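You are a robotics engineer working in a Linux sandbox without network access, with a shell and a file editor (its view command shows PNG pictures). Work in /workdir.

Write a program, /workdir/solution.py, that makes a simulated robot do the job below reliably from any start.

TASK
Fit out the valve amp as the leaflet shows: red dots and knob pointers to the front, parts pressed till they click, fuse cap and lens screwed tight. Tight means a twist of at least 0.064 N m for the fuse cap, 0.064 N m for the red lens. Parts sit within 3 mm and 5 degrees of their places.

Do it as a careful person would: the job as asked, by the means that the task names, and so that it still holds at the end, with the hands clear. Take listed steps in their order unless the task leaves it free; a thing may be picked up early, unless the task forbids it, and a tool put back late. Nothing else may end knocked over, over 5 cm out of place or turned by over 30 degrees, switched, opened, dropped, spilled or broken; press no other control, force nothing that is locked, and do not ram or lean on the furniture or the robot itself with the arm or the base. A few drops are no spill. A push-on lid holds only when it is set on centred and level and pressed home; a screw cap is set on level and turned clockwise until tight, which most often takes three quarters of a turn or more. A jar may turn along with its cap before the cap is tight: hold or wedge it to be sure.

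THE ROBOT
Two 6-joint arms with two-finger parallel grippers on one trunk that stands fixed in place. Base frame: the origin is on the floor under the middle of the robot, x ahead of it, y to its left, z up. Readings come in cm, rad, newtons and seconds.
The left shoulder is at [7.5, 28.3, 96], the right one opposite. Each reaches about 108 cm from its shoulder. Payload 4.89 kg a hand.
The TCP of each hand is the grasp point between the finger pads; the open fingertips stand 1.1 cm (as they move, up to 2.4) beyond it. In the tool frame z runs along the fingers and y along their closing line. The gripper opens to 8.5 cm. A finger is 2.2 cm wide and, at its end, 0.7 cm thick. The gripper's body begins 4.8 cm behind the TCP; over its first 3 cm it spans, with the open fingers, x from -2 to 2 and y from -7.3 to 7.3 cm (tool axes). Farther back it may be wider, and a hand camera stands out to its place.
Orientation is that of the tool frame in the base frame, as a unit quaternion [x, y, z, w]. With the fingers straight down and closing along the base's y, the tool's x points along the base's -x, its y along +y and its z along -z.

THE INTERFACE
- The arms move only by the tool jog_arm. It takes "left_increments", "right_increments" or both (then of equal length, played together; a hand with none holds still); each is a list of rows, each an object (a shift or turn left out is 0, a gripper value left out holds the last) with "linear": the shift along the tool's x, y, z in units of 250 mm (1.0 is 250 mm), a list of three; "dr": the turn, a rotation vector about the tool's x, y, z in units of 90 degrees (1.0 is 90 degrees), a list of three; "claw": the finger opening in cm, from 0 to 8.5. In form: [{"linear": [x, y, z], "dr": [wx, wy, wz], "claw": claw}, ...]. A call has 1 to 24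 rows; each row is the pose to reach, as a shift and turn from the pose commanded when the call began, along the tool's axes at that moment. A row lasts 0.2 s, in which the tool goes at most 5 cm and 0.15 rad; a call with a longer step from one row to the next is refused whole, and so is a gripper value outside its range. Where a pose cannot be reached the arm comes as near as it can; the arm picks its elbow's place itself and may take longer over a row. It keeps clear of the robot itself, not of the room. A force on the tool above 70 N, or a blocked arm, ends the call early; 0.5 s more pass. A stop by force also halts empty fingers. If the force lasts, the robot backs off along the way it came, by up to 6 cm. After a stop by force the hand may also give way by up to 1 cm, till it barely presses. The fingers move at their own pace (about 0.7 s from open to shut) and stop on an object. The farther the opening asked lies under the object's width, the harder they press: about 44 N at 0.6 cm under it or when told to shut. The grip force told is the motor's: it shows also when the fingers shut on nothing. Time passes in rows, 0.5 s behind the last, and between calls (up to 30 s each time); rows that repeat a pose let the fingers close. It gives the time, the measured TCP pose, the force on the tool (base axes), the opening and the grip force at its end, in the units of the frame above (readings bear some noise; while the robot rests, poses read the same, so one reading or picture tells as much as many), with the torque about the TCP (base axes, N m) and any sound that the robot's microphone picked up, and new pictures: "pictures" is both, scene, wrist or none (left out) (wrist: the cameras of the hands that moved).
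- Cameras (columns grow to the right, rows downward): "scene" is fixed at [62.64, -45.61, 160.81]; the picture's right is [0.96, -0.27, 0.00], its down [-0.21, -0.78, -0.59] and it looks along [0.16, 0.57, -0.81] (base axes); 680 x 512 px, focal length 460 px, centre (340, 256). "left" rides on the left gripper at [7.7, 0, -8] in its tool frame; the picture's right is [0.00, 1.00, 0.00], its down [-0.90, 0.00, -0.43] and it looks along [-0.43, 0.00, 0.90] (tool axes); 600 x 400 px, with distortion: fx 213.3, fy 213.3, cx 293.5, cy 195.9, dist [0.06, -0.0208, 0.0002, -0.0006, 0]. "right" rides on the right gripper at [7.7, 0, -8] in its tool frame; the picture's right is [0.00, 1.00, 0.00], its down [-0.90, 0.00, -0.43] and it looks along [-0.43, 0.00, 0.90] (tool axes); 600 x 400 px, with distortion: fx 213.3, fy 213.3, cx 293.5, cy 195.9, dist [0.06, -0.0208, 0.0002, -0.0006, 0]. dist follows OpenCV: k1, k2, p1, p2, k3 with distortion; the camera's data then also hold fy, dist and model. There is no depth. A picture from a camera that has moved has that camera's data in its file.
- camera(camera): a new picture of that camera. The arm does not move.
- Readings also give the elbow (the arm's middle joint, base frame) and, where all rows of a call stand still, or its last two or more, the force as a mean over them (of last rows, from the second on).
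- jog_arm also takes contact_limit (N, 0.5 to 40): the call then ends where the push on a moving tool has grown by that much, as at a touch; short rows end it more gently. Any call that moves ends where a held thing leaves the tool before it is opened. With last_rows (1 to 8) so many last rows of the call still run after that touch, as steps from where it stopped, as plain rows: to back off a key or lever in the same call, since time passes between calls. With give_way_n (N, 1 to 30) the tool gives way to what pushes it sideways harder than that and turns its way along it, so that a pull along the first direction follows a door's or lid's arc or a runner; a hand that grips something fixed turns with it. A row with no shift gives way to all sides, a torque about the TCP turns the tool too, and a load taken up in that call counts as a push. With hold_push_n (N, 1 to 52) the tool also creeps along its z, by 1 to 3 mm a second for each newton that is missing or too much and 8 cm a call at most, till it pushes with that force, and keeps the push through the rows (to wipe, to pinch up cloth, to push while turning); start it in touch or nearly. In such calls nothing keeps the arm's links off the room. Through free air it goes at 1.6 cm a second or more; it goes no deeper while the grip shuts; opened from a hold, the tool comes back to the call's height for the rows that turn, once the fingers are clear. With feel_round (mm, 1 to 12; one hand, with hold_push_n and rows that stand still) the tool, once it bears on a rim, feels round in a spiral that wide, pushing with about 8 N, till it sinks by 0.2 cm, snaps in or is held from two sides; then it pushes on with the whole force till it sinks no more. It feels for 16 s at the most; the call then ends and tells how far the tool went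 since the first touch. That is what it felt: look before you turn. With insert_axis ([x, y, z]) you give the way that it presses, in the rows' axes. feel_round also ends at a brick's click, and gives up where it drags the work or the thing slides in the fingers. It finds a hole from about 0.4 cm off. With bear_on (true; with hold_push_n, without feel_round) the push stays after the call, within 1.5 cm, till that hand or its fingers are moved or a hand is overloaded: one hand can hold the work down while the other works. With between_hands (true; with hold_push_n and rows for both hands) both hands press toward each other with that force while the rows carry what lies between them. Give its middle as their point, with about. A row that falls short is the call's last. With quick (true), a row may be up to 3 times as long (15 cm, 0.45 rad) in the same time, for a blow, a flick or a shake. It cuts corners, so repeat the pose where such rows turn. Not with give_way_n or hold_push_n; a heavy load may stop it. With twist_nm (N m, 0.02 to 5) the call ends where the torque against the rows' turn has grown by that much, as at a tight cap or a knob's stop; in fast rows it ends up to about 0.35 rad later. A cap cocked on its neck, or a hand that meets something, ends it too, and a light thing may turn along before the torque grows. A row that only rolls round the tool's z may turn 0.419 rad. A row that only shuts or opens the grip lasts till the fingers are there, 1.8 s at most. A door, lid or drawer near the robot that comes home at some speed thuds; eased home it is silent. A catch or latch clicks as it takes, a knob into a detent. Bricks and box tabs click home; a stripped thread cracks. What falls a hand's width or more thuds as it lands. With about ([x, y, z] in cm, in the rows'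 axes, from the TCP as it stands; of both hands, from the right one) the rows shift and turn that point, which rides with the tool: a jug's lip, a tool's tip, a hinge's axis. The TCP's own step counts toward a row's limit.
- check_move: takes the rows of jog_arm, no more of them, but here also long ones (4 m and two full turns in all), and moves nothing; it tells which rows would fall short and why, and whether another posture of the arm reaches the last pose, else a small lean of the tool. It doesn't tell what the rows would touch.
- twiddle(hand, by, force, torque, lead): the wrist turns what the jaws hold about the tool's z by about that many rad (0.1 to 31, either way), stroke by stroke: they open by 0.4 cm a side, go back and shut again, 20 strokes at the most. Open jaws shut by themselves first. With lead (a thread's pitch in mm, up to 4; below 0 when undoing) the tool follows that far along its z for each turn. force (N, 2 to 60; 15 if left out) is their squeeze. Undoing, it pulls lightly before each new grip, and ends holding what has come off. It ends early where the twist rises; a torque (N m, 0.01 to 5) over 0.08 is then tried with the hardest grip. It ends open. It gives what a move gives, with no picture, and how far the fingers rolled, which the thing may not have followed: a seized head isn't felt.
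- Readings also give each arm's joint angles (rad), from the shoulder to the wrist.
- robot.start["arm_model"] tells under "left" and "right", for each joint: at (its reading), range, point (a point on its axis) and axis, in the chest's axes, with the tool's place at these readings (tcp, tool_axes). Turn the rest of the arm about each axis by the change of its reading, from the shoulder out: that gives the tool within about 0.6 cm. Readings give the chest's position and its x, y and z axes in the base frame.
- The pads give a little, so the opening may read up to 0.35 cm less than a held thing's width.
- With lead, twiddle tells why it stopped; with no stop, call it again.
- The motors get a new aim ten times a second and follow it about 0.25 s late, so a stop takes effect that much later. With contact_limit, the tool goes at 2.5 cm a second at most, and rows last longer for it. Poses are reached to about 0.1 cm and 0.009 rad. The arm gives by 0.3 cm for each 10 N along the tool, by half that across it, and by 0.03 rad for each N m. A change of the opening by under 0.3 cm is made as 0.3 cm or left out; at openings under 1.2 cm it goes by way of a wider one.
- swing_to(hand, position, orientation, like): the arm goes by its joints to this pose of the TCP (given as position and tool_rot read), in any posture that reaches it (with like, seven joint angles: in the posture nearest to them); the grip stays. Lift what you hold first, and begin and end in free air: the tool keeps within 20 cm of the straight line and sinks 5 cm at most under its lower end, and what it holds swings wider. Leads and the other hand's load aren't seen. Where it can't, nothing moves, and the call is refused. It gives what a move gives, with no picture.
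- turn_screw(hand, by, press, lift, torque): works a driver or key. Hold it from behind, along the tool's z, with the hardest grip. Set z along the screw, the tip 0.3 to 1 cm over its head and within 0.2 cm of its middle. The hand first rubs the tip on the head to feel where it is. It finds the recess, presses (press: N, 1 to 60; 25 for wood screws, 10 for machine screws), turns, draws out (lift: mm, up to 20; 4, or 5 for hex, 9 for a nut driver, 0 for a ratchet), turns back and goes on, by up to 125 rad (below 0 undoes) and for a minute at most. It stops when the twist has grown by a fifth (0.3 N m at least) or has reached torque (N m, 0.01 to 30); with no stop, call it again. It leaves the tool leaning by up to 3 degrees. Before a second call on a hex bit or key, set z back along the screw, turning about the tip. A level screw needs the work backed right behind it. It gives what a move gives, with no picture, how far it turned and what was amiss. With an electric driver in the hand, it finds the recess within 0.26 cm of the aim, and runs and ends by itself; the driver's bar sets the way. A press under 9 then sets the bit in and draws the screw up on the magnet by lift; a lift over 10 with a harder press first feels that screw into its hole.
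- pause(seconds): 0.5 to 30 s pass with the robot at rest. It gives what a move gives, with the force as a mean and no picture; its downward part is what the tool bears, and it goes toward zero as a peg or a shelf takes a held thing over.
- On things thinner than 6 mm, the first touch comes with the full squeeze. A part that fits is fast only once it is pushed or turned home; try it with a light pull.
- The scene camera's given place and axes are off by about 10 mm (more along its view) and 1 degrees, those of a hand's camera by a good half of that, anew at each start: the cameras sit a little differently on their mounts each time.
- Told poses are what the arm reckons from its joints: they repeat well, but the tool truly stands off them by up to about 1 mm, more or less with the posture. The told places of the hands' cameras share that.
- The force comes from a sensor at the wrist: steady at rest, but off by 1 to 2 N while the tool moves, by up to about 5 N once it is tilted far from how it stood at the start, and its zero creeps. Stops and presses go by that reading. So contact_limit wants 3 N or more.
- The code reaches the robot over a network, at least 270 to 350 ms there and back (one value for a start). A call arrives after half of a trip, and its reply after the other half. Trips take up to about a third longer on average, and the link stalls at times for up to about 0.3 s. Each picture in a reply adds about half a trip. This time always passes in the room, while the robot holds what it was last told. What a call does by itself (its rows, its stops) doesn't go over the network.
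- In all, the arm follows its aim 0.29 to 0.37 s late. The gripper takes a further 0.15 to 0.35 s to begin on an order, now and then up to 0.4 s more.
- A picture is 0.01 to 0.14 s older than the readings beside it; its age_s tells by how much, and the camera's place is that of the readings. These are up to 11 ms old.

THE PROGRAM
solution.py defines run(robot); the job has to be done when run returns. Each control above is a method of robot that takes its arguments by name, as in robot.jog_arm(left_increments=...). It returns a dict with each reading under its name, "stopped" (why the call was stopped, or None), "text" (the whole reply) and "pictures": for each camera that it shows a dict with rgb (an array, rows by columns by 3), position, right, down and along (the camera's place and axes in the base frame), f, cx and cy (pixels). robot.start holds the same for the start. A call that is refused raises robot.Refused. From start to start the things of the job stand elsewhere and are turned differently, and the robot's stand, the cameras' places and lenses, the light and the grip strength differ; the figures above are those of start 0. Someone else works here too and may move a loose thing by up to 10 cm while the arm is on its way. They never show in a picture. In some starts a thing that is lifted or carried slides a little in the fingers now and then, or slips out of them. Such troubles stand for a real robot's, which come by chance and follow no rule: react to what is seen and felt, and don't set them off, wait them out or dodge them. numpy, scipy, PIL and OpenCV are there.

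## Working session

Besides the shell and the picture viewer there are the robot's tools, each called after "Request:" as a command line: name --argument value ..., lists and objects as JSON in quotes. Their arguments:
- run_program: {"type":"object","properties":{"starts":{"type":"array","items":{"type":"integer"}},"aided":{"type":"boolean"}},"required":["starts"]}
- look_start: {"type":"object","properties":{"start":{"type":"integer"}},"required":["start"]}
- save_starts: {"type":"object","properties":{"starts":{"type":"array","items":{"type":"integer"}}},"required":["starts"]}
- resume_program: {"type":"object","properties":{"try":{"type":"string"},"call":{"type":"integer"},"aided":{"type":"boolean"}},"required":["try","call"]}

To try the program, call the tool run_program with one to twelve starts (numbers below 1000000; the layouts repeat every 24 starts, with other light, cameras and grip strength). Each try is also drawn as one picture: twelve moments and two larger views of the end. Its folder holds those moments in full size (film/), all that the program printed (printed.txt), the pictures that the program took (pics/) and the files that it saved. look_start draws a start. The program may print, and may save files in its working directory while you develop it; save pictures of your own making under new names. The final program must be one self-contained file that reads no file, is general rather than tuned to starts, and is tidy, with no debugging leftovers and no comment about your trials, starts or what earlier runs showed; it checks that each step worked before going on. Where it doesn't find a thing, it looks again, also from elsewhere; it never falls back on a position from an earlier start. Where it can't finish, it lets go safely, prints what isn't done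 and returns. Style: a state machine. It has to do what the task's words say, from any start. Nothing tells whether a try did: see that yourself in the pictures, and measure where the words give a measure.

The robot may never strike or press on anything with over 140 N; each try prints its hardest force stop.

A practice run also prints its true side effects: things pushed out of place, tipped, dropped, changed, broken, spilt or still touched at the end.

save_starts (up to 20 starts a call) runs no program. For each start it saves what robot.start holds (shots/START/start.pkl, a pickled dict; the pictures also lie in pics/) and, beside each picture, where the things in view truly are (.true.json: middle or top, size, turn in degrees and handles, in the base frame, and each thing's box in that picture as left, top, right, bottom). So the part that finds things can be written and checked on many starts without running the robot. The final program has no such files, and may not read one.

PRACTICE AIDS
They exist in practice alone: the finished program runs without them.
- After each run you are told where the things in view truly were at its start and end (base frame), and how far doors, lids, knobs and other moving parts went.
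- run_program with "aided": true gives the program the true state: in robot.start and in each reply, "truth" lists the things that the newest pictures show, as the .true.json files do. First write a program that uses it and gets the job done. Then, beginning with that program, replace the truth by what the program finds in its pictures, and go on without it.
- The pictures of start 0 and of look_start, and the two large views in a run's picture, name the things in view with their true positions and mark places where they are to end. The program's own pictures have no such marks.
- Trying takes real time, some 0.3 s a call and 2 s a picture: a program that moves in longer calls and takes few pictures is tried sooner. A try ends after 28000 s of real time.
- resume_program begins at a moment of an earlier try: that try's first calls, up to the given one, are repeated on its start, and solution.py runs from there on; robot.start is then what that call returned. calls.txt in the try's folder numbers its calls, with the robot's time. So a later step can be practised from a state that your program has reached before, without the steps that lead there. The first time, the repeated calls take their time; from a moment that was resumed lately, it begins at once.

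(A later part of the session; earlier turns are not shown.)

```bash
cd /workdir && cat src/d_*.py
```

```text
# ---------------------------------------------------------------- what is known of the bench

UPRIGHT, LYING, INVERTED, IN_HOLE = range(4)
CELL, CORNER, CELLS = 0.25, np.array([-26.0, -56.0]), (232, 464)
FAINT, PLAIN = 0.17, 0.34


@dataclass(eq=False)
class Part:
    """A part with its pose. `spot` tells how it rests (see `resting`), `merit` how well it was seen
    there, `lead` how much better than with its ends swapped, `marked` whether the pose's x axis is known
    to point at its dot or pointer, and `misses` how often a hand has failed to take it from there."""
    kind: Kind
    pose: np.ndarray
    spot: np.ndarray = None
    merit: float = 0.0
    lead: float = 1.0
    marked: bool = False
    misses: int = 0

    @property
    def stance(self):
        return self.spot[3]

    @property
    def middle(self):
        return place(self.pose, [self.kind.height / 2 * UP])[0]

    @property
    def solid(self):
        return self.kind.solid.moved(self.pose)

    @property
    def balls(self):
        return place_balls(self.pose, self.kind.balls)

    def overlaps(self, other):
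        depth = -min(clearance(self.balls, [other.solid]), clearance(other.balls, [self.solid]))
        return depth > min(0.5, self.kind.radius)


@lru_cache(None)
def rest_map(radius, rolling):
    """How high a disc (or, if `rolling`, the lowest point of a ball) rests at each cell of the amp's frame."""
    if radius:
        cells = int(radius / CELL)
        away = CELL * np.hypot(*np.ogrid[-cells:cells + 1, -cells:cells + 1])
        bulge = (np.sqrt(np.maximum(radius ** 2 - away ** 2, 0)) - radius) * rolling
        return grey_dilation(rest_map(0, False), footprint=away <= radius, structure=bulge)
    points = vectors(*(CORNER[:, None, None] + CELL * np.indices(CELLS)), 0)
    heights = np.full(CELLS, TABLE, np.float32)
    for solid in AMP_SOLIDS + TRAY_SOLIDS:
        under = solid.distance(points + origin(solid.pose) * UP) <= 0
        heights[under] = np.maximum(heights[under], origin(solid.pose)[2] + solid.half[2])
    return heights


def level_at(points, radius=0, rolling=False):
    cells = np.clip((points[..., :2] - CORNER) / CELL, 0, np.array(CELLS) - 1)
    return sample(rest_map(radius, rolling), cells[..., ::-1])


def resting(kind, spots):
    """Poses, in the amp's frame, for spots: rows of x, y, heading, stance, extra height and extra pitch."""
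    x, y, yaw, stance, rise, pitch = np.asarray(spots, float).T
    centre, arm = vectors(x, y, 0), 0.3 * kind.height
    points = np.array([centre + offset * outward(yaw) for offset in (-arm, 0, arm)])
    rolled, below = level_at(points, kind.radius, True), level_at(centre)
    tail, middle, head = np.where(rolled > below + 2.5, below, rolled)
    slope = np.clip(np.degrees(np.arctan2(head - tail, 2 * arm)), -15, 15) * (middle < (head + tail) / 2 + 0.3)
    foot = level_at(centre + kind.radius * outward(yaw + 90)) if kind is CAGE else level_at(centre, 0.4)
    if kind.holes:
        foot[stance == IN_HOLE] = kind.holes[0][2]
    z = np.where(stance == LYING, np.maximum(middle, (head + tail) / 2) + kind.radius, foot + kind.height / 2)
    tip = np.select([stance == LYING, stance == INVERTED], [90 - slope, 180]) + pitch
    return shift(x, y, z + rise) @ turn("z", yaw) @ turn("y", tip) @ shift(z=-kind.height / 2)


def flipped(spot):
    """The same spot with the part's ends swapped."""
    x, y, yaw, stance, rise, pitch = spot
    if stance == LYING:
        return np.array([x, y, yaw + 180, stance, rise, -pitch])
    return np.array([x, y, yaw, {UPRIGHT: INVERTED, INVERTED: UPRIGHT, IN_HOLE: IN_HOLE}[stance], rise, pitch])


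def oddness(kind, spots):
    """Loose parts are seldom on the amp or close behind it, or far from the holes that they come in."""
    astray = np.min([length(spots[..., :2] - hole[:2]) for hole in kind.holes] or [0], 0)
    return 0.1 * ((np.abs(spots[..., 0] - 0.7) < 11.7) & (np.abs(spots[..., 1]) < 16.5)) + 0.004 * astray


def hole_spots(kind):
    return np.reshape([(x, y, 180, IN_HOLE, 0, 0) for x, y, _ in kind.holes], (-1, 6))


class Bench:
    """The amp, the leaflet and the parts, as far as they are known. Fitted parts are in the amp's frame.

    `unseen` is the room in which there may be parts that have not been found yet."""

    def __init__(self):
        self.amp, self.leaflet, self.unseen = None, None, CLUTTER_ZONE
        self.loose, self.fitted = [], []

    def solids(self, but=None):
        solids = [solid.moved(self.amp) for solid in AMP_SOLIDS + TRAY_SOLIDS + [part.solid for part in self.fitted]]
        return solids + [part.solid for part in self.loose if part is not but] + [self.leaflet] * bool(self.leaflet)

    def obstacles(self, but=None):
        guards = [WALL] + [LEAFLET_ZONE] * (not self.leaflet) + [self.unseen] * bool(self.unseen)
        return self.solids(but) + [solid.moved(self.amp) for solid in guards]

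    def evidence(self, views, but=None):
        solids = self.solids(but)
        return [Evidence(view, solids) for view in views]

    def missing(self, kind):
        return len(kind.seats) - sum(part.kind is kind for part in self.loose + self.fitted)

    def parts_at(self, kind, spots, merits=None):
        merits = np.zeros(len(spots)) if merits is None else merits
        return [Part(kind, *values) for values in zip(self.amp @ resting(kind, spots), spots, merits)]

    def seat(self, kind, place_on_amp):
        """The part as it is to sit, with its mark to the front."""
        return Part(kind, self.amp @ shift(*place_on_amp) @ turn("z", 90 if kind is CAGE else 180))

    def rise(self, part, but=None):
        """How far the part has to go straight up to be clear of what is around it."""
        rises = np.arange(12, 1.9, -0.25)
        room = clearance(place_balls(shift(z=rises) @ part.pose, part.kind.balls), self.solids(but))
        return rises[np.minimum.accumulate(room) > 0.9].min(initial=rises[0])

    def stands(self, kind, stance, but=None):
        """Free places where a part can be set down, the roomiest first. It is never laid where it could roll off."""
        others = [part.solid for part in self.loose if part is not but]
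        if stance == UPRIGHT and kind.holes:
            holes = self.parts_at(kind, hole_spots(kind))
            return [part for part in holes if clearance(part.balls, others) > 0.4]
        headings = (0, 90) if stance == LYING or kind is CAGE else (180,)
        spots = vectors(*grid(np.arange(-11, 11.1, 0.5), np.arange(-38, 39), headings), stance, 0, 0)
        balls = place_balls(resting(kind, spots), kind.balls)
        highest = FOAM if stance == LYING else 0
        flat = level_at(balls, 0.5 if kind is CAGE else 0.9).max(1) < np.minimum(level_at(balls).min(1), highest) + 0.05
        spots, balls = spots[flat], balls[flat]
        balls[..., :3] = place(self.amp, balls[..., :3])
        room = np.minimum(clearance(balls, others, 4), clearance(balls + [0, 0, 4, 0], self.solids(but), 4))
        chosen = []
        for i in np.argsort(0.02 * spots[:, 0] - room):
            alike = spots[chosen][spots[chosen, 2] == spots[i, 2]]
            if room[i] > 1.2 and not (length(alike[:, :2] - spots[i, :2]) < 7).any():
                chosen.append(i)
        spots = spots[chosen[:12]]
        return self.parts_at(kind, np.r_[spots, spots + [0, 0, 180, 0, 0, 0]] if stance == LYING else spots)

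    def find_leaflet(self, views):
        def poses(rows):
            return self.amp @ shift(rows[:, 0], rows[:, 1], TABLE) @ turn("z", 90 + rows[:, 2]) @ turn("x", rows[:, 3])

        evidence = self.evidence(views)
        rows = vectors(*grid(np.arange(13, 32), np.arange(-12, 16), np.arange(-24, 25, 3)), 30)
        rows = rows[np.argsort(-judge(LEAFLET, poses(rows), evidence, 4))[:10]]
        rows, merits = climb(lambda rows: judge(LEAFLET, poses(rows), evidence, 2), rows, [0.5, 0.5, 1.5, 2])
        if merits.max() > PLAIN:
            self.leaflet = box((-21.3, 21.3), (-2, 0.3), (0, 30)).moved(poses(rows)[merits.argmax()])

    def likely_spots(self, kind, evidence, near, reach):
        """A grid of ways that the part may stand or lie, where the pictures show its colour and some edge."""
        step = float(np.clip(0.45 * kind.radius, 0.25, 1))
        x, y = grid(np.arange(-22, 27, step), np.arange(-52, 59, step))
        floor = place(self.amp, vectors(x, y, TABLE + 3))
        wanted = np.ones(len(x), bool)
        if self.leaflet:
            along, ahead, _ = place(inverse(self.leaflet.pose), floor).T
            wanted = (ahead > 2) | (np.abs(along) > 22)
        if near is not None:
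            wanted &= length((floor - near)[:, :2]) < reach
        x, y = x[wanted], y[wanted]
        paints = set(kind.look.table[1]) - set(EDGES)
        ways = [(UPRIGHT, range(0, 180, 10))] if kind is CAGE else [
            (UPRIGHT, [0]), (INVERTED, [0]), (LYING, range(0, 360, 15 if kind.height > 3 else 30))]
        spots = []
        for stance, headings in ways:
            middles = place(self.amp @ resting(kind, vectors(x, y, 0, stance, 0, 0)), [kind.height / 2 * UP])[:, 0]
            votes = np.zeros((3, len(x)))
            for one in evidence:
                pixels = one.view.project(middles)
                colour = np.max([one.view.read(paint, 1.5, pixels) for paint in paints], 0)
                votes += np.array([np.ones(len(x)), colour, sample(one.view.busy, pixels / 2)]) * (
                    one.shows(middles, pixels) / length(middles - one.view.eye) ** 2)
            likely = np.flatnonzero((votes[1] > -0.25 * votes[0]) & (votes[2] > 0.3 * votes[0]))
            index, yaw = grid(likely, headings)
            spots.append(vectors(x[index.astype(int)], y[index.astype(int)], yaw, stance, 0, 0))
        return np.concatenate(spots)

    def refine(self, kind, spots, evidence):
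        """Let the spots move to where the pictures fit best; gives parts, best first."""
        loose = (spots[:, 3] == LYING) | (spots[:, 5] != 0)
        swings = (loose | (kind is CAGE)) * 18 / max(kind.height, 2)
        free = vectors(0.25, 0.25, swings * np.where(spots[:, 3] == LYING, 1, 1 + 6 * loose), 0,
                       0.08 * loose + 0.03, 0.7 * swings * loose)[:, None]
        free *= np.clip(kind.radius, 0.6, 1.3) * np.where(spots[:, 3] == IN_HOLE, 0.4, 1)[:, None, None]

        def merit(rows, blur):
            doubt = 0.03 * (rows[:, 4] / 0.3) ** 2 + 0.02 * (rows[:, 5] / 8) ** 2
            return judge(kind, self.amp @ resting(kind, rows), evidence, blur) - np.minimum(doubt, 0.03 + 0.15 * doubt)

        spots = climb(lambda rows: merit(rows, 1.5), spots, 1.2 * free, 3, 24)[0]
        spots, merits = climb(lambda rows: merit(rows, 0), spots, 0.4 * free, 4, 32)
        return sorted(self.parts_at(kind, spots, merits), key=lambda part: -part.merit)

    def in_holes(self, kind, views):
        """The parts of this kind that stand in their holes."""
        parts = self.refine(kind, hole_spots(kind), self.evidence(views)) if kind.holes else []
        return [part for part in parts if part.merit > 0.8 * FAINT]

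    def search(self, kind, views, near=None, reach=14, but=None):
        """Places where a part of this kind may be, the likeliest first: anywhere, or near a point."""
        evidence = self.evidence(views, but)
        spots = self.likely_spots(kind, evidence, near, reach)
        if not len(spots):
            return []
        for stride, keep in ((5, 3000), (1, 600)):
            merits = in_batches(lambda rows: judge(kind, self.amp @ resting(kind, rows), evidence, 2.5, stride), spots, 20000)
            spots = spots[np.argsort(oddness(kind, spots) - merits)[:keep]]
        chosen = spots[:1]
        for spot in spots:
            alike = chosen[(chosen[:, 3] == spot[3]) & (np.abs(wrap(chosen[:, 2] - spot[2])) < 50)]
            if len(chosen) < min(3 * reach, 36) and not (length(alike[:, :2] - spot[:2]) < kind.radius).any():
                chosen = np.r_[chosen, [spot]]
        parts = [self.doubted(part, evidence) for part in self.refine(kind, chosen, evidence) if part.merit > FAINT]
        parts = [part for part in parts if part.merit > (1.75 if kind is CAGE else 1) * FAINT]
        return sorted(parts, key=lambda part: oddness(kind, part.spot) - part.merit)

    def polish(self, part, views, but=None):
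        """The part as these views show it at about its spot, whichever way round that is."""
        kind, evidence = part.kind, self.evidence(views, but or part)
        along = np.r_[outward(part.spot[2])[:2], 0, 0, 0, 0] * (part.stance == LYING) * min(0.1 * kind.height, 0.7)
        spots = np.array([part.spot + step * along for step in (-2, -1, 0, 0, 1, 2)])
        uneven = np.ptp(level_at(part.spot[:3] + kind.radius * outward(np.arange(0, 360, 30)))) > 0.3
        if part.stance in (UPRIGHT, INVERTED) and uneven and kind is not CAGE:
            spots = np.r_[spots, vectors(*part.spot[:2], np.arange(0, 360, 45), part.stance, 0, 8)]
        ways = [self.refine(kind, spots, evidence)[0]]
        if part.stance == IN_HOLE or kind in (CAGE, FUSE):
            return ways[0]
        ways += self.refine(kind, np.array([flipped(spot) for spot in spots]), evidence)[:1]
        merits = [way.merit + (0.3 * bore_shows(kind, way.pose, evidence) if kind.bore else 0) for way in ways]
        return replace(self.doubted(ways[np.argmax(merits)], evidence), lead=np.ptp(merits))

    def best_fit(self, part, views):
        """The part as these close views show it, even if it rests otherwise than was thought, or a little aside."""
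        fits = [self.polish(part, views)]
        if fits[0].merit < PLAIN and (part.stance != IN_HOLE or fits[0].merit < FAINT):
            others = self.search(part.kind, views, part.middle, 5, part)
            others = [other for other in others if not any(other.overlaps(p) for p in self.loose if p is not part)]
            fits += [self.polish(other, views, part) for other in others[:1] if other.merit > fits[0].merit + 0.03]
        return max(fits, key=lambda fit: fit.merit)

    def doubted(self, part, evidence):
        """A shield gets less merit if the views agree on a flat pattern where it should hide the ground."""
        if part.kind is not SHIELD:
            return part
        steps = np.arange(-1, 1, 1 / 40) * (part.kind.height / 2 + 3)
        ground = vectors(*np.meshgrid(part.spot[0] + steps, part.spot[1] + steps), 0)
        ground = place(self.amp, ground + level_at(ground)[..., None] * UP)
        patterns = []
        for one in sorted(evidence, key=lambda one: length(one.view.eye - part.middle))[:5]:
            tones = sample(one.view.tones, one.view.project(ground))
            rays = unit(ground - one.view.eye).reshape(-1, 3).astype(np.float32)
            hidden = np.isfinite(part.solid.depth(one.view.eye, rays)).reshape(ground.shape[:2])
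            patterns.append((cv2.GaussianBlur(tones, (0, 0), 1) - cv2.GaussianBlur(tones, (0, 0), 4),
                             cv2.dilate(hidden.astype(np.uint8), np.ones((5, 5))) > 0,
                             cv2.erode(one.shows(ground).astype(np.uint8), np.ones((7, 7))) > 0))
        alike = total = 1e-6
        for (first, hidden, seen), (second, also_hidden, also_seen) in combinations(patterns, 2):
            these = (hidden | also_hidden) & seen & also_seen
            alike += (first[these] * second[these]).sum()
            total += np.sqrt((first[these] ** 2).sum() * (second[these] ** 2).sum()) + 0.3
        return replace(part, merit=part.merit - 0.5 * max(alike / (total + 1) - 0.55, 0))

    def vanished(self, views):
        """The loose parts that these views should show well, but don't."""
        gone = []
        for part in self.loose:
            close = [view for view in views if length(view.eye - part.middle) < 30]
            balls = part.balls[:, :3]
            evidence = [one for one in self.evidence(close, part) if one.shows(balls + 0.3 * UP).mean() > 0.6]
            if len(evidence) > 1 and part.kind is not FUSE and judge(part.kind, part.pose[None], evidence, 1.5)[0] < 0.08:
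                gone.append(part)
        return gone
```

```bash
cd /workdir && cat src/e_*.py src/f_*.py
```

```text
# ---------------------------------------------------------------- moving the arms

class Setback(Exception):
    """A step did not work; the state machine decides how to go on."""


class Rig:
    """The robot with its newest readings, and what each hand holds."""

    def __init__(self, robot, bench):
        self.robot, self.bench, self.readings = robot, bench, dict(robot.start)
        self.cameras = {name: Camera() for name in ("scene", *SIDE)}
        self.held, self.parked, self.clicked = dict.fromkeys(SIDE), set(), False

    def tool(self, hand):
        return pose_of(Rotation.from_quat(self.readings[hand + "_tool_rot"]).as_matrix(),
                       self.readings[hand + "_position"])

    def gap(self, hand):
        return round(float(np.clip(self.readings[hand + "_finger_gap"], 0, WIDE_OPEN)), 1)

    def force(self, hand):
        return np.array(self.readings[hand + "_wrist_force"])

    def call(self, control, **arguments):
        try:
            reply = getattr(self.robot, control)(**arguments)
        except self.robot.Refused as refusal:
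            raise Setback(f"{control} was refused: {refusal}")
        self.readings.update(reply)
        self.clicked |= "snap" in str(reply.get("heard"))
        return reply

    def view(self, name, picture=None):
        picture = picture or self.call("camera", camera=name)["pictures"][name]
        screens = [solid.moved(self.tool(hand)) for hand in SIDE for solid in gripper_solids(self.gap(hand))]
        return View(picture, self.cameras[name], screens, self.tool(name) if name in SIDE else None)

    def jog(self, hand, poses, claw=None, **options):
        """Go through these tool poses, a row each, till a call is stopped."""
        for first in range(0, len(poses), 24):
            steps = inverse(self.tool(hand)) @ poses[first:first + 24]
            turns = Rotation.from_matrix(steps[:, :3, :3]).as_rotvec()
            rows = [{"linear": (origin(step) / 25).tolist(), "dr": (by / (np.pi / 2)).tolist()}
                    for step, by in zip(steps, turns)]
            if claw is not None:
                rows = [dict(row, claw=float(claw)) for row in rows]
            reply = self.call("jog_arm", **{hand + "_increments": rows}, **options)
            if reply["stopped"]:
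                break
        return reply

    def grip(self, hand, claw):
        return self.call("jog_arm", **{hand + "_increments": [{"claw": float(claw)}]})

    def follow(self, hand, path, step, claw=None, **options):
        """Follow a finely drawn path, easing in and out, at `step` cm a row."""
        change = inverse(path[:-1]) @ path[1:]
        turns = Rotation.from_matrix(change[:, :3, :3]).magnitude()
        progress = np.r_[0, np.cumsum(np.maximum(length(origin(change)) / step, turns / 0.125))]
        total = progress[-1]
        rows = int(total + 1.5) + 1
        pace = np.minimum(np.minimum(np.arange(1, rows + 1), np.arange(rows, 0, -1)), 2)
        at = np.interp(np.cumsum(pace) / pace.sum() * total, progress, np.arange(len(path)))
        below = np.minimum(at.astype(int), len(change) - 1)
        poses = path[below] @ part_way(change[below], at - below)
        return self.jog(hand, poses, claw, **options)

    def slide(self, hand, goal, step=1.0, claw=None, **options):
        """Go straight to the goal."""
        start = self.tool(hand)
        return self.follow(hand, start @ part_way(inverse(start) @ goal, np.linspace(0, 1, 9)), step, claw, **options)

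    def settle(self, hand, goal):
        for _ in range(2):
            miss = inverse(self.tool(hand)) @ goal
            if length(origin(miss)) < 0.04 and Rotation.from_matrix(miss[:3, :3]).magnitude() < 0.004:
                return
            self.slide(hand, goal)

    def balls(self, hand, gap=None):
        """Balls that cover the gripper and what it holds, in the tool's frame."""
        balls, held = gripper_balls(self.gap(hand) if gap is None else gap), self.held[hand]
        return np.concatenate([balls, place_balls(held.pose, held.kind.balls)]) if held else balls

    def body(self, hand):
        """Balls that cover a whole arm where it is now."""
        tool = self.tool(hand)
        return np.concatenate([place_balls(tool, self.balls(hand)), arm_at(hand, posture_for(hand, tool)[0])[1]])

    def route(self, hand, goal, claw=None):
        """The shortest of a family of arches to the goal that keeps clear of everything."""
        start, end = posture_for(hand, np.array([self.tool(hand), goal]))[0]
        balls = self.balls(hand) if claw is None else np.concatenate([self.balls(hand), gripper_balls(claw)])
        solids, other = self.bench.obstacles(), self.body(OTHER[hand])
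        t = np.linspace(0, 1, 41)[:, None]
        blend = t ** 3 * (10 - 15 * t + 6 * t * t)
        best = (-np.inf, None)
        arches = sorted(product((0, 3, 6, 10, 15, 21, 28), (0, 6, 14, 24)), key=lambda arch: arch[0] + 1.5 * arch[1])
        for lift, back in [(None, 0), *arches]:
            postures = start + blend * (end - start)
            if lift is not None:
                top = max(start[2], end[2]) + lift
                postures[:, 2] += (1 - t[:, 0] ** 5 - (1 - t[:, 0]) ** 5) * (top - postures[:, 2])
                postures[:, 1] -= back * np.sin(np.pi * t[:, 0]) ** 2
            limit = max(REACH - 1.5, length(start[1:3]), length(end[1:3]))
            postures[:, 1] = np.clip(postures[:, 1], 22, np.sqrt(limit ** 2 - postures[:, 2] ** 2))
            path, arm = arm_at(hand, postures)
            moving = np.concatenate([place_balls(path, balls), arm], 1)
            room = np.minimum(clearance(moving, solids), gap_between(moving, other) - 1)
            gone = np.r_[0, np.cumsum(length(np.diff(origin(path), axis=0)))]
            wanted = np.minimum(np.minimum(room[0] + 0.2 * gone, room[-1] + 0.2 * (gone[-1] - gone)) - 0.15, 2.2)
            best = max(best, ((room - wanted).min(), path), key=lambda option: option[0])
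            if best[0] >= 0:
                break
        if best[0] < -0.7:
            raise Setback(f"no clear way for the {hand} arm")
        return best[1]

    def travel(self, hand, goal, claw=None):
        """Go to the goal through free air, with the other arm out of the way."""
        self.park(OTHER[hand])
        self.parked.discard(hand)
        self.fly(hand, goal, claw)

    def fly(self, hand, goal, claw=None):
        cramped = claw and clearance(place_balls(self.tool(hand), gripper_balls(claw)), self.bench.obstacles()) < 1
        path = self.route(hand, goal, None if cramped else claw)
        reply = self.follow(hand, path, 2.6 if self.held[hand] else 4.0, None if cramped else claw)
        if reply["stopped"] or length(origin(self.tool(hand)) - origin(goal)) > 1.5:
            raise Setback(f"the {hand} arm did not get through: {reply['stopped']}")
        if cramped:
            self.grip(hand, claw)

    def park(self, hand):
        """Draw the arm back, out of the other's way."""
        if hand in self.parked:
            return
        middle = heading(origin(self.bench.amp) - shoulder(hand))
        swing, far, high = grid(np.arange(-10, 61, 10), (42, 50), (104, 112))
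        tools = (shift(*shoulder(hand)[:2], high) @ turn("z", middle + SIDE[hand] * swing) @ shift(far)
                 @ turn("z", 180) @ POINTING_DOWN)
        posture, slack = posture_for(hand, tools)
        moving = np.concatenate([place_balls(tools, self.balls(hand)), arm_at(hand, posture)[1]], 1)
        room = clearance(moving, self.bench.obstacles(), cap=5)
        self.fly(hand, tools[np.argmax(10 * room + np.minimum(slack, 5) - 0.2 * np.abs(swing - 50) - 0.1 * (far + high))])
        self.parked.add(hand)

    def viewpoints(self, hand, target, toward, distance, roll=None):
        """Tool poses, best first, whose camera sees the target from about `toward` and `distance`."""
        count = 2500
        spread = RANDOM.uniform(0, 1, (count, 1)) ** 2
        ways = unit(unit(toward) + 0.7 * spread * RANDOM.normal(size=(count, 3)))
        far = distance * (1 + 1.2 * spread[:, 0] * RANDOM.uniform(0, 1, count))
        sight = turn("y", -RANDOM.uniform(12, 28, count)) @ turn("x", RANDOM.uniform(-10, 10, count))
        tools = aimed(target + ways * far[:, None], -ways, RANDOM.normal(size=(count, 3)))
        tools = tools @ inverse(sight) @ shift(*-CAMERA_IN_TOOL)
        posture, slack = posture_for(hand, tools)
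        now = posture_for(hand, self.tool(hand))[0]
        cost = (angle(ways, toward) / 12 + 5 * np.log(far / distance) + angle(axis_of(tools, "z"), -UP) / 50
                + 0.5 * np.abs(posture - now)[:, 3:].sum(1))
        if roll is not None:
            cost += angle(axis_of(tools, "x")[:, :2], roll[:2]) / 20
        solids, other = self.bench.obstacles(), self.body(OTHER[hand])
        for solid in self.bench.solids():
            cost += 4 * (solid.depth(target, ways.astype(np.float32)) < far)
        reached = np.flatnonzero(slack > 1.5)
        for these in np.array_split(reached[np.argsort(cost[reached])], 5):
            moving = np.concatenate([place_balls(tools[these], self.balls(hand, WIDE_OPEN)),
                                     arm_at(hand, posture[these])[1]], 1)
            high = (moving[..., 2] - moving[..., 3]).min(1) > PLATE_HEIGHT + TABLE + 7
            yield from tools[these[high & (clearance(moving, solids) > 1.5) & (gap_between(moving, other) > 3)]]

    def look(self, hand, target, toward, distance, roll=None):
        """A picture of the target, or None if the hand can't get one."""
        self.park(OTHER[hand])
        for tool in islice(self.viewpoints(hand, target, toward, distance, roll), 4):
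            try:
                self.route(hand, tool, WIDE_OPEN)
            except Setback:
                continue
            self.travel(hand, tool, WIDE_OPEN)
            return self.still_view(hand)

    def still_view(self, hand):
        self.call("jog_arm", **{hand + "_increments": [{}]})
        return self.view(hand)

    def lower(self, hand, depth):
        """Go straight down till something is touched, or by this depth."""
        return self.slide(hand, shift(z=-depth) @ self.tool(hand), 0.5, contact_limit=4.5)

    def feel_round(self, hand, millimetres):
        """Feel round for the hole under a light push; tells whether the part sank into it."""
        down = -UP @ self.tool(hand)[:3, :3]
        slant = {"insert_axis": down.tolist()} if down[2] < 0.995 else {}
        rows = {hand + "_increments": [{}] * 8}
        return self.call("jog_arm", **rows, hold_push_n=8, feel_round=millimetres, **slant)["stopped"]

    def give_way(self, hand, free):
        """Go along with a push from the side till the force is about what it was in free air."""
        for _ in range(4):
            aside = (self.force(hand) - free) * [1, 1, 0]
            if length(aside) > 3:
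                self.nudge(hand, 0.02 * aside)

    def nudge(self, hand, way):
        """Move the arm's aim by this vector, whether or not the tool can follow."""
        way = way @ self.tool(hand)[:3, :3] / 25
        return self.call("jog_arm", **{hand + "_increments": [{"linear": (way * min(i / 3, 1)).tolist()} for i in range(1, 6)]})

    def press(self, hand, force, travel):
        """Press down harder and harder till it clicks, slides, or has gone this far or hard; then ease off."""
        start, depth, last = origin(self.tool(hand)), 0.0, 0.0
        while not self.clicked and depth < 5 and start[2] - self.tool(hand)[2, 3] < travel:
            now = self.force(hand)[2]
            if now > force - 2 or 20 < now < last + 2:
                break
            step, last = float(np.clip(0.04 * (force - now), 0.1, 0.35)), now
            if self.nudge(hand, -step * UP)["stopped"]:
                return
            depth += step
        self.nudge(hand, origin(self.tool(hand)) - (start - depth * UP))

    def twist(self, hand):
        """The torque against a clockwise turn, as a mean of the last reading and a new one."""
        last = self.readings[hand + "_moment"][2]
        return (last + self.call("pause", seconds=0.5)[hand + "_moment"][2]) / 2

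    def is_hemmed_in(self, hand):
        """Whether the held part, lifted a little, meets a wall on either side."""
        across, pushes = axis_of(self.tool(hand), "y"), []
        for way in (0.2 * UP, 0.35 * across, -0.7 * across, 0.35 * across - 0.2 * UP):
            self.nudge(hand, way)
            pushes.append(dot(self.force(hand), across))
        return min(pushes[0] - pushes[1], pushes[2] - pushes[0]) > 2


def part_way(step, share):
    """A share of a step: its shift along a straight line, its turn about a fixed axis."""
    turns = Rotation.from_matrix(step[..., :3, :3]).as_rotvec()
    return pose_of(spin(turns * share[:, None])[:, :3, :3], origin(step) * share[:, None])


# ---------------------------------------------------------------- planning grasps

BACK_OFF, SET_DOWN_COST = 5.0, 3.0


@dataclass
class Plan:
    """One move of a part: `grasp` is the tool's pose in the part's frame, `target` where the part goes,
    and `width` what the fingers are to close on."""
    cost: float
    hand: str = None
    grasp: np.ndarray = None
    target: Part = None
    width: float = None


@lru_cache(None)
def turns_of(kind):
    """The angles about its axis at which a part can be gripped: the cage and a knob only by their flats."""
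    return np.arange(0, 360, 180) if kind is CAGE else np.arange(15, 360, 30) if kind is KNOB else np.arange(0, 360, 15)


@lru_cache(None)
def grips_of(kind):
    """The ways to pinch a part across its axis: tool poses by grip and turn, and each grip's tilt and cost."""
    tilts = [0, 180] + [sign * tilt for sign in (-1, 1) for tilt in (15, 30, 38, 45, 53, 60, 75, 90, 105, 120, 135)]
    heights = np.linspace(kind.body[0] + 0.25, kind.body[1] - 0.25, int(np.clip(np.ptp(kind.body) / 0.6, 3, 7)))
    offsets = np.linspace(-6, 6, 7) if kind is CAGE else [0]
    tilt, height, bite, offset = grid(tilts, heights, (0.25, 0.6, 1.0, 1.4), offsets)
    tip = fingertip(kind.width)
    grips = shift(offset, 0, height) @ turn("y", tilt) @ POINTING_DOWN @ shift(z=bite - tip)
    axis = vectors(offset[:, None], 0, np.linspace(*kind.body, 60))
    x, _, z = np.moveaxis((axis - origin(grips)[:, None]) @ grips[:, :3, :3], -1, 0)
    touching = (np.abs(x) < 1.05) & (z < tip - 0.1) & (z > tip - 3.6)
    contact = touching.mean(1) * np.ptp(kind.body)
    room = clearance(place_balls(grips, gripper_balls(kind.width + 0.8)), [kind.solid])
    good = (contact > min(1.0, 0.5 * np.ptp(kind.body))) & (room > 0.3)
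    cost = np.maximum(2.4 - contact, 0) + 0.12 * np.abs(offset) + 0.15 / bite
    return turn("z", turns_of(kind)) @ grips[good, None], tilt[good], cost[good]


class Planner:
    """Chooses hands, grasps and, where a part can't go to its seat in one move, places to set it down."""

    def __init__(self, bench):
        self.bench, self.hands, self.boldness = bench, list(SIDE), 0.0

    def strain(self, hand, gap, tools, rise, solids, least=0.08):
        """How awkward it is to come to, and go from, each of these tool poses; infinite where it can't be done."""
        if len(tools) > 1 and tools.size > 16 * 1500:
            size = max(len(tools) * 16 * 1200 // tools.size, 1)
            return in_batches(lambda some: self.strain(hand, gap, some, rise, solids, least), tools, size)
        cost = np.full(tools.shape[:-2], np.inf)
        lean = angle(axis_of(tools, "z"), -UP)
        these = np.flatnonzero(lean < 63)
        tools = tools.reshape(-1, 4, 4)[these]
        postures, slack = posture_for(hand, np.array([tools, tools @ shift(z=-BACK_OFF), shift(z=rise) @ tools]))
        slack, balls = slack.min(0), gripper_balls(gap)
        good = np.flatnonzero(slack > 0.7)
        close = clearance(place_balls(tools[good], balls), solids, 1) - least
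        good, close = good[close > 0], close[close > 0]
        ways = [shift(z=up) @ tools[good] for up in np.arange(0.8, rise, 1.6)]
        ways += [tools[good] @ shift(z=-back) for back in (1.5, 3.2, BACK_OFF)]
        room = clearance(place_balls(np.array(ways), balls), solids, 1).min(0)
        room = np.minimum(room, clearance(arm_at(hand, postures[0, good])[1], solids, 2) - 1) - least
        cost.flat[these[good]] = np.where(room > 0, (lean.flat[these[good]] / 30) ** 2 + 1.5 / slack[good]
                                          + 0.15 / (close + 0.08) + 0.3 / (np.abs(room) + 0.08), np.inf)
        return cost

    def strains(self, part, but, wanted=None):
        """The strain by hand, grip and turn for a part that rests, or is to rest, like this."""
        grasps, _, base = grips_of(part.kind)
        solids, rise = self.bench.obstacles(but), self.bench.rise(part, but)
        costs = np.full((len(self.hands),) + grasps.shape[:2], np.inf)
        for i, hand in enumerate(self.hands):
            these = np.s_[:] if wanted is None else wanted[i]
            costs[i, these] = self.strain(hand, part.kind.width + 0.6, part.pose @ grasps[these], rise, solids)
        return costs + base[:, None] / 2 + self.boldness * RANDOM.uniform(size=costs.shape)

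    def at_seat(self, seat, but):
        """Strains at the seat, for grips that can press or screw and that show the hand's camera the mark."""
        kind, tilt = seat.kind, grips_of(seat.kind)[1]
        steep = np.abs(tilt) <= (0 if kind in SCREWED else 45)
        costs = self.strains(seat, but, [steep] * len(self.hands)) + (tilt[:, None] / 30) ** 2
        if kind.mark:
            away = np.abs(wrap(turns_of(kind)))
            costs += np.where(away <= (15 if kind is KNOB else 30), (away / 20) ** 2, np.inf) + 1.0 * (tilt[:, None] < 0)
        return costs

    def move(self, part, source, target, there, same_turn=False):
        """The cheapest move to the target; the part is turned about its axis as suits the arm, unless `same_turn`."""
        kind = part.kind
        costs = source + (there if same_turn else there.min(2, keepdims=True))
        hand, grip, start = np.unravel_index(costs.argmin(), costs.shape)
        turned = turns_of(kind)[start if same_turn else there[hand, grip].argmin()] - turns_of(kind)[start]
        target = replace(target, pose=target.pose @ turn("z", turned))
        return Plan(costs.min(), self.hands[hand], grips_of(kind)[0][grip, start], target, kind.width)

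    def plan(self, part, seat):
        """The first move of the cheapest way to bring the part to its seat."""
        kind = part.kind
        source, onward = self.strains(part, part), self.at_seat(seat, part)
        best = self.move(part, source, seat, onward, True) if part.marked else (
            Plan(np.inf) if kind.mark else self.move(part, source, seat, onward))
        onward, facing = onward.min(2), kind.mark and part.stance in (UPRIGHT, IN_HOLE)
        for moves, stance in enumerate((UPRIGHT,) if kind is CAGE else (UPRIGHT, LYING, LYING), 1):
            if best.cost < (moves + 1) * SET_DOWN_COST or np.isinf(source.min()):
                break
            wanted = np.isfinite(source.min(2)) | np.isfinite(onward) | (stance == UPRIGHT)
            nearer = onward
            for stand in self.bench.stands(kind, stance, part):
                there = self.strains(stand, part, wanted)
                there += (there.min(2) + onward).min() + SET_DOWN_COST + stand_cost(stand)
                nearer = np.minimum(nearer, there.min(2))
                option = self.move(part, source, stand, there, facing and stance == UPRIGHT)
                turned = facing and angle(axis_of(stand.pose, "x"), axis_of(part.pose, "x")) > 40
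                if option.cost < best.cost and (turned or stand.stance != part.stance or length(stand.middle - part.middle) > 1):
                    best = option
            onward = nearer
        return best

    def rescue(self, part):
        """A move that frees a part from a tight place, by a grip with little room or from end to end."""
        kind, solids, rise = part.kind, self.bench.obstacles(part), self.bench.rise(part, part)

        def across(rows):
            return (turn("z", 180 * rows[:, 0]) @ shift(z=np.mean(kind.body) + rows[:, 1] * np.ptp(kind.body) / 2)
                    @ turn("y", 150 * rows[:, 2]) @ POINTING_DOWN @ shift(z=0.65 + 0.35 * rows[:, 3] - fingertip(kind.width)))

        def endwise(rows):
            return (shift(z=kind.height / 2) @ turn("z", 180 * rows[:, 0]) @ turn("x", 90)
                    @ turn("z", 180 * (rows[:, 2] > 0)) @ turn("y", 90)
                    @ shift(0.25 * kind.radius * rows[:, 1], 0, 0.5 + 0.4 * rows[:, 3] - fingertip(kind.height)))

        best, flat_ended = Plan(np.inf), kind.body == (0, kind.height)
        for hand, (grasps, width) in product(self.hands, [(across, kind.width)] + [(endwise, kind.height)] * flat_ended):
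            def merit(rows):
                rows = np.clip(rows, -1, 1)
                return 0.5 * rows[:, 3] - self.strain(hand, width + 0.5, part.pose @ grasps(rows), rise, solids, -0.15)

            rows = RANDOM.uniform(-1, 1, (60000, 4))
            rows, merits = climb(merit, rows[np.argsort(-merit(rows))[:6]], 0.05)
            if -merits.max() < best.cost:
                grasp = grasps(np.clip(rows, -1, 1))[merits.argmax()]
                plan = self.put_aside(hand, Part(kind, inverse(grasp)), width, part)
                best = min(best, replace(plan, cost=plan.cost / 2 - merits.max()), key=lambda plan: plan.cost)
        return best

    def put_aside(self, hand, held, width, but=None, rather=UPRIGHT):
        """The easiest place to set down a part as the hand holds it, if possible in the stance `rather`."""
        kind, grasp, best = held.kind, inverse(held.pose), Plan(np.inf)
        for stance in (UPRIGHT,) if kind is CAGE else (UPRIGHT, LYING):
            for stand in self.bench.stands(kind, stance, but):
                if but and length(stand.middle - but.middle) < 2:
                    continue
                poses = stand.pose @ turn("z", np.arange(0, 360, 180 if kind is CAGE else 10))
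                costs = self.strain(hand, width + 0.6, poses @ grasp, self.bench.rise(stand, but), self.bench.obstacles(but))
                costs += (stance != rather) * 2 * SET_DOWN_COST + stand_cost(stand) + self.boldness * RANDOM.uniform()
                if costs.min() < best.cost:
                    best = Plan(costs.min(), hand, grasp, replace(stand, pose=poses[costs.argmin()]), width)
        return best

    def free_rolls(self, hand, tool, gap):
        """How far, back and forth, the tool can roll where it is."""
        rolls = np.arange(-102, 103, 3)
        tools = tool @ turn("z", rolls)
        room = clearance(place_balls(shift(z=0.2) @ tools, gripper_balls(gap)), self.bench.obstacles())
        blocked = rolls[(posture_for(hand, tools)[1] < 0.7) | (room < 0.35)]
        first, last = blocked[blocked < 0].max(initial=-99) + 3, blocked[blocked > 0].min(initial=99) - 3
        spare = max(last - first - 100, 0) / (last - first + 1e-9)
        return first * (1 - spare), last * (1 - spare)

    def opening(self, width, tool, but=None):
        """How far to open the fingers around a part: they stay as far from other things as from it."""
        solids, way_in = self.bench.obstacles(but), tool @ shift(z=-np.array([0, 0.7, 1.5, 3]))
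        tightest = np.minimum(clearance(place_balls(way_in, gripper_balls(width + 0.55)), solids) - 0.03, 0.3)
        for margin in (0.9, 0.7, 0.55, 0.42):
            balls = gripper_balls(width + 2 * margin)
            if (clearance(place_balls(shift(z=margin) @ tool, balls), solids) > 0.7 * margin
                    and (clearance(place_balls(way_in, balls), solids) > tightest).all()):
                return width + 2 * margin
        return width + 0.55


def stand_cost(stand):
    """A part that is set down up on the amp could fall off it."""
    return 0.3 * max(stand.pose[2, 3] - PLATE_HEIGHT + 3, 0) * (stand.kind is not CAGE)
```

```bash
cd /workdir && sed -n 1,290p src/g_*.py
```

```text
# ---------------------------------------------------------------- the job

# A look is a point on the bench, the way from it to the camera (both in the amp's frame) and the distance.
DOT_LOOKS = [((0, 4, 0), (-0.5, 0.1, 1), 24), ((0, 4, 0), (-0.3, 0.55, 1), 20), ((0, 4, 0), (-0.45, -0.35, 1), 20),
             ((0, -2, 0), (-0.2, 0, 1), 18), ((0, 7, 0), (-0.7, 0, 1), 18)]
DOT_ROLLS = (0, -75, 75, 40, -40)
BENCH_LOOKS = [((0, 30, -4), (-0.8, -0.1, 1), 27), ((2, 30, -4), (0, 0, 1), 28), ((2, 44, -5), (-0.1, -0.2, 1), 27),
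               ((-4, 44, -5), (-0.6, 0, 1), 27), ((-14, 28, -5), (-0.3, 0, 1), 27),
               ((0, -26, -4), (-0.8, 0.1, 1), 27), ((0, -26, -4), (0, 0, 1), 28), ((12, -26, -5), (-0.3, 0.2, 1), 27),
               ((12, -34, -5), (-0.3, -0.5, 1), 27), ((-6, -40, -5), (-0.3, -0.2, 1), 27)]
SETBACKS_PER_PART, CLEAR_MARK, TIGHT = 10, 0.13, 0.064


@dataclass
class Strokes:
    """The hand's strokes at a screwed part: from the roll `first` to `last` about the tool's pose `centre`."""
    centre: np.ndarray
    first: float
    last: float
    turned: float = 0.0

    def at(self, roll):
        return self.centre @ turn("z", roll)

    def roll(self, tool):
        return heading(axis_of(inverse(self.centre) @ tool, "x"))

    def follow(self, start, tool, force):
        """Count a stroke, and move the centre towards the thread's axis by how the stroke pulled the tool aside."""
        stroke = self.roll(tool) - start
        self.turned += stroke
        if stroke > 30:
            pull = (origin(tool) - origin(self.centre) + 0.01 * force) * [1, 1, 0]
            self.centre = shift(*0.25 * (pull - np.cross(UP, pull) / np.tan(np.radians(stroke / 2)))) @ self.centre


class Fitter:
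    """The state machine: each state is a method that does one step, checks it and returns the next state."""

    def __init__(self, robot):
        self.bench = Bench()
        self.rig, self.planner = Rig(robot, self.bench), Planner(self.bench)
        self.jobs = [(kind, seat) for kind in ORDER for seat in kind.seats]
        self.start_views = [self.rig.view(name, picture) for name, picture in robot.start["pictures"].items()]
        self.views, self.wrong_amps, self.mistaken = [], [], []
        self.hand = self.part = self.plan = self.last_seen = self.sightings = self.as_gripped = self.strokes = None
        self.setbacks = self.searches = self.moves = 0

    def run(self):
        state = self.find_amp
        while state:
            try:
                state = state()
            except Setback as setback:
                print(f"{state.__name__}: {setback}")
                self.setbacks, self.moves = self.setbacks + 1, 0
                self.planner.boldness = 0.7 * self.setbacks
                state = self.recover if self.setbacks < SETBACKS_PER_PART else self.give_up

    @property
    def seat(self):
        return self.bench.seat(*self.jobs[0])

    @property
    def held(self):
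        """The held part in the base frame."""
        held = self.rig.held[self.hand]
        return replace(held, pose=self.rig.tool(self.hand) @ held.pose)

    def nearest_hand(self, point):
        return min(self.planner.hands, key=lambda hand: length(point - shoulder(hand)))

    def look_at_bench(self, hand, point, way, distance, roll=0):
        amp = self.bench.amp
        return self.rig.look(hand, place(amp, [point])[0], amp[:3, :3] @ way, distance,
                             axis_of(amp @ turn("z", 180 + roll), "x"))

    # ------------------------------------------------------------ states: finding things

    def find_amp(self):
        """Find the amp, and calibrate both hands' cameras on its red dots."""
        bench, sightings, hands = self.bench, [], []
        bench.amp = guess_amp(self.start_views, self.wrong_amps)
        if bench.amp is None:
            return self.give_up
        for hand in sorted(SIDE, key=lambda hand: length(origin(bench.amp) - shoulder(hand))):
            found = []
            for (point, way, distance), roll in zip(DOT_LOOKS, DOT_ROLLS):
                view = len(found) < 3 and self.look_at_bench(
                    hand, point, np.multiply(way, [1, SIDE[hand], 1]), distance, roll * SIDE[hand])
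                dots, pixels = match_dots(view, bench.amp, bench.solids(), 4.5) if view else ([], [])
                if len(dots) >= 5:
                    found.append((view, dots, pixels))
                    bench.amp = adjust(bench.amp, sightings + found, [self.rig.cameras[name] for name in hands + [hand]])
            if len(found) >= 2:
                sightings, hands = sightings + found, hands + [hand]
        if not hands:
            self.wrong_amps.append(bench.amp)
            self.start_views = [self.rig.view("scene"), *self.start_views]
            raise Setback("the amp is not where it seemed to be")
        self.planner.hands, self.sightings = hands, sightings
        return self.survey

    def survey(self):
        """Look over the whole bench, each time from somewhat different places."""
        bench, views = self.bench, []
        looks = [(self.nearest_hand(place(bench.amp, [point])[0]), point, way, distance)
                 for point, way, distance in BENCH_LOOKS]
        for hand, point, way, distance in sorted(looks, key=lambda look: look[0] in self.rig.parked):
            other = min(self.searches, 1) * RANDOM.normal(size=(2, 3)) * [1, 1, 0]
            views.append(self.look_at_bench(hand, point + 5 * other[0], way + 0.3 * other[1], distance))
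        self.views, self.last_seen = [view for view in views if view], None
        if self.sightings:
            self.views += [view for view, _, _ in self.sightings]
            self.calibrate()
        if not bench.leaflet:
            bench.find_leaflet(self.views)
        return self.take_stock

    def calibrate(self):
        """Refine the amp's pose and the cameras' places and colours by the first survey's pictures."""
        bench, cameras = self.bench, [self.rig.cameras[hand] for hand in self.planner.hands]
        sightings = [(view, *match_dots(view, bench.amp, bench.solids(), 0.6)) for view in self.views]
        bench.amp = adjust(bench.amp, [one for one in sightings if len(one[1]) >= 3], cameras)
        for view in self.views:
            view.relocate()
        for camera in cameras:
            camera.grey = tray_grey([view for view in self.views if view.camera is camera], bench.amp, bench.solids())
        self.sightings = None

    def look_around(self):
        """Look, from several sides, around the place where a part was last seen."""
        middle = place(inverse(self.bench.amp), [self.last_seen])[0] * [1, 1, 0] + [0, 0, FOAM]
        hand, ways = self.nearest_hand(self.last_seen), outward(np.array([180, 100, 260, 0]) + RANDOM.uniform(-30, 30))
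        views = [self.look_at_bench(hand, middle + 3 * way, 0.45 * way + UP, 24) for way in ways]
        self.views = [view for view in views if view]
        return self.take_stock

    def take_stock(self):
        """Find every part that is still to be fitted, and look closely at the doubtful ones."""
        bench, mistakes = self.bench, len(self.mistaken)
        while True:
            doubtful = [part for kind in PLAINEST_FIRST for part in self.gather(kind)]
            if not any(map(bench.missing, ORDER)):
                bench.unseen = None
            mistaken = [part for part in sorted(doubtful, key=lambda part: part.middle[1]) if self.is_mistaken(part)]
            self.mistaken += mistaken
            if not mistaken or len(self.mistaken) > mistakes + 5:
                break
        if not any(map(bench.missing, ORDER)):
            self.searches = 0
            return self.choose
        self.searches += 1
        if self.searches == 3:
            self.mistaken = []
        can_go_on = any(part.kind is self.jobs[0][0] for part in bench.loose)
        if self.searches <= (3 if can_go_on else 5):
            return self.look_around if self.last_seen is not None and self.searches == 1 else self.survey
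        if not can_go_on:
            print(f"can't find a {self.jobs[0][0].name}")
            return self.give_up
        bench.unseen, self.searches = None, 0
        return self.choose

    def gather(self, kind):
        """Note down the missing parts of a kind that the views show. Gives those that need a closer look."""
        bench, found, rival = self.bench, [], 0

        def is_new(part):
            return not any(map(part.overlaps, bench.loose + [other for other in self.mistaken if other.kind is kind]))

        if bench.missing(kind):
            bench.loose += list(filter(is_new, bench.in_holes(kind, self.views)))[:bench.missing(kind)]
        for part in filter(is_new, bench.search(kind, self.views, self.last_seen) if bench.missing(kind) else []):
            if not bench.missing(kind):
                rival = part.merit
                break
            found.append(bench.polish(part, self.views))
            bench.loose.append(found[-1])
        for view in self.views:
            view.maps.clear()
        return [part for part in found if part.merit - oddness(kind, part.spot) < max(PLAIN, rival + 0.06)]

    def is_mistaken(self, part):
        with suppress(Setback):
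            return not self.examine(self.nearest_hand(part.middle), part)

    def examine(self, hand, part):
        """Take close pictures of a part and fit it anew. Gives the pictures, or none if the part isn't there."""
        kind, bench = part.kind, self.bench
        front = heading(shoulder(hand) - part.middle)
        if part.stance == LYING:
            along = heading(axis_of(part.pose, "z"))
            sides = [along + np.clip(wrap(front - along), -25, 25), front,
                     along + 180 + np.clip(wrap(front - along - 180), -25, 25)]
        else:
            front = heading(-axis_of(bench.amp, "x"))
            sides = [front - 40, front + 40]
        views, found = [], None
        for side in sides + [front - 90, front + 90, front]:
            way = (0.3 if side == front else 0.8) * outward(side) + UP
            views += filter(None, [self.rig.look(hand, part.middle, way, 13 + 0.8 * kind.height)])
            if len(views) >= len(sides):
                found = bench.best_fit(part, views)
                if found.merit < FAINT or found.lead > 0.05:
                    break
        if not views:
            raise Setback(f"can't get a look at the {kind.name}")
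        found = found or bench.best_fit(part, views)
        if found.merit < FAINT:
            bench.loose.remove(part)
            return []
        part.pose, part.spot, part.merit, part.marked = found.pose, found.spot, found.merit, False
        return views

    def read_mark(self, hand, part, views):
        """Find the dot or pointer of a standing part, going round it; if it doesn't show, it's on the far side."""
        front = heading(-axis_of(self.bench.amp, "x"))
        for side in (0, 100, -100, 160, -160, None):
            degrees, clarity = find_mark(part.kind, part.pose, self.bench.evidence(views, part))
            if clarity > (0.3 if part.kind in (SMALL_VALVE, KNOB) else 0.18) or side is None:
                break
            views += filter(None, [self.rig.look(hand, part.middle, outward(front + side) + UP, 16)])
        part.marked = clarity > 0.08
        if not part.marked:
            degrees = heading(-unit(place(inverse(part.pose), [view.eye for view in views])).sum(0))
        part.pose = part.pose @ turn("z", degrees)

    # ------------------------------------------------------------ states: moving a part

    def choose(self):
        """Choose the part, of the kind that is next, which is the easiest to pick up."""
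        if not self.jobs:
            return self.finish
        parts = [part for part in self.bench.loose if part.kind is self.jobs[0][0]]
        if not parts:
            return self.survey
        strains = {part: self.planner.strains(part, part) for part in parts}
        self.part = self.part if self.part in parts and not self.setbacks else min(parts, key=lambda p: strains[p].min())
        direct = strains[self.part].min(2) + np.minimum(self.planner.at_seat(self.seat, self.part).min(2), 6)
        self.hand = self.planner.hands[direct.min(1).argmin()] if np.isfinite(direct.min()) else self.nearest_hand(
            self.part.middle)
        return self.inspect

    def inspect(self):
        """Look closely at the part and at what lies around it, and plan its move."""
        part = self.part
        if part.misses >= 4 and part.merit < PLAIN:
            self.mistaken.append(part)
            return self.lose(part)
        views = self.examine(self.hand, part)
        if not views:
            return self.lose(part)
        for other in self.bench.vanished(views):
            if other is not part and not self.examine(self.hand, other):
                return self.lose(other)
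        if part.kind.mark and part.stance in (UPRIGHT, IN_HOLE):
            self.read_mark(self.hand, part, views)
        self.plan = self.planner.plan(part, self.seat)
        if np.isinf(self.plan.cost) or (part.misses % 3 == 2 and part.stance == LYING):
            self.plan = min(self.plan, self.planner.rescue(part), key=lambda plan: plan.cost)
        self.moves += 1
        if np.isinf(self.plan.cost) or self.moves > 8:
            raise Setback(f"no way to move the {part.kind.name}")
        self.hand, self.views = self.plan.hand, views
        return self.pick

    def lose(self, part):
        """A part is not where it was: look for it."""
        print(f"the {part.kind.name} is no longer where it was")
        self.bench.loose = [other for other in self.bench.loose if other is not part]
        self.bench.unseen = FALLEN_CAGE_ZONE if part.kind is CAGE else CLUTTER_ZONE
        self.last_seen, self.searches = part.middle, 0
        return self.look_around

    def pick(self):
        rig, hand, part, plan = self.rig, self.hand, self.part, self.plan
        tool = part.pose @ plan.grasp
        opening = self.planner.opening(plan.width, tool, part)
        part.misses += 1
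        rig.travel(hand, tool @ shift(z=-BACK_OFF), opening)
        evidence = self.bench.evidence([rig.still_view(hand)], part)
        in_sight = evidence[0].shows(part.balls[:, :3]).mean() > 0.5
        if in_sight and part.misses == 1 and judge(part.kind, part.pose[None], evidence, 1.5)[0] < 0.05:
            raise Setback(f"the {part.kind.name} does not show at its place")
        reply = rig.slide(hand, tool, 0.5, contact_limit=7)
        short = length(origin(rig.tool(hand)) - origin(tool))
        if short < 0.35:
```

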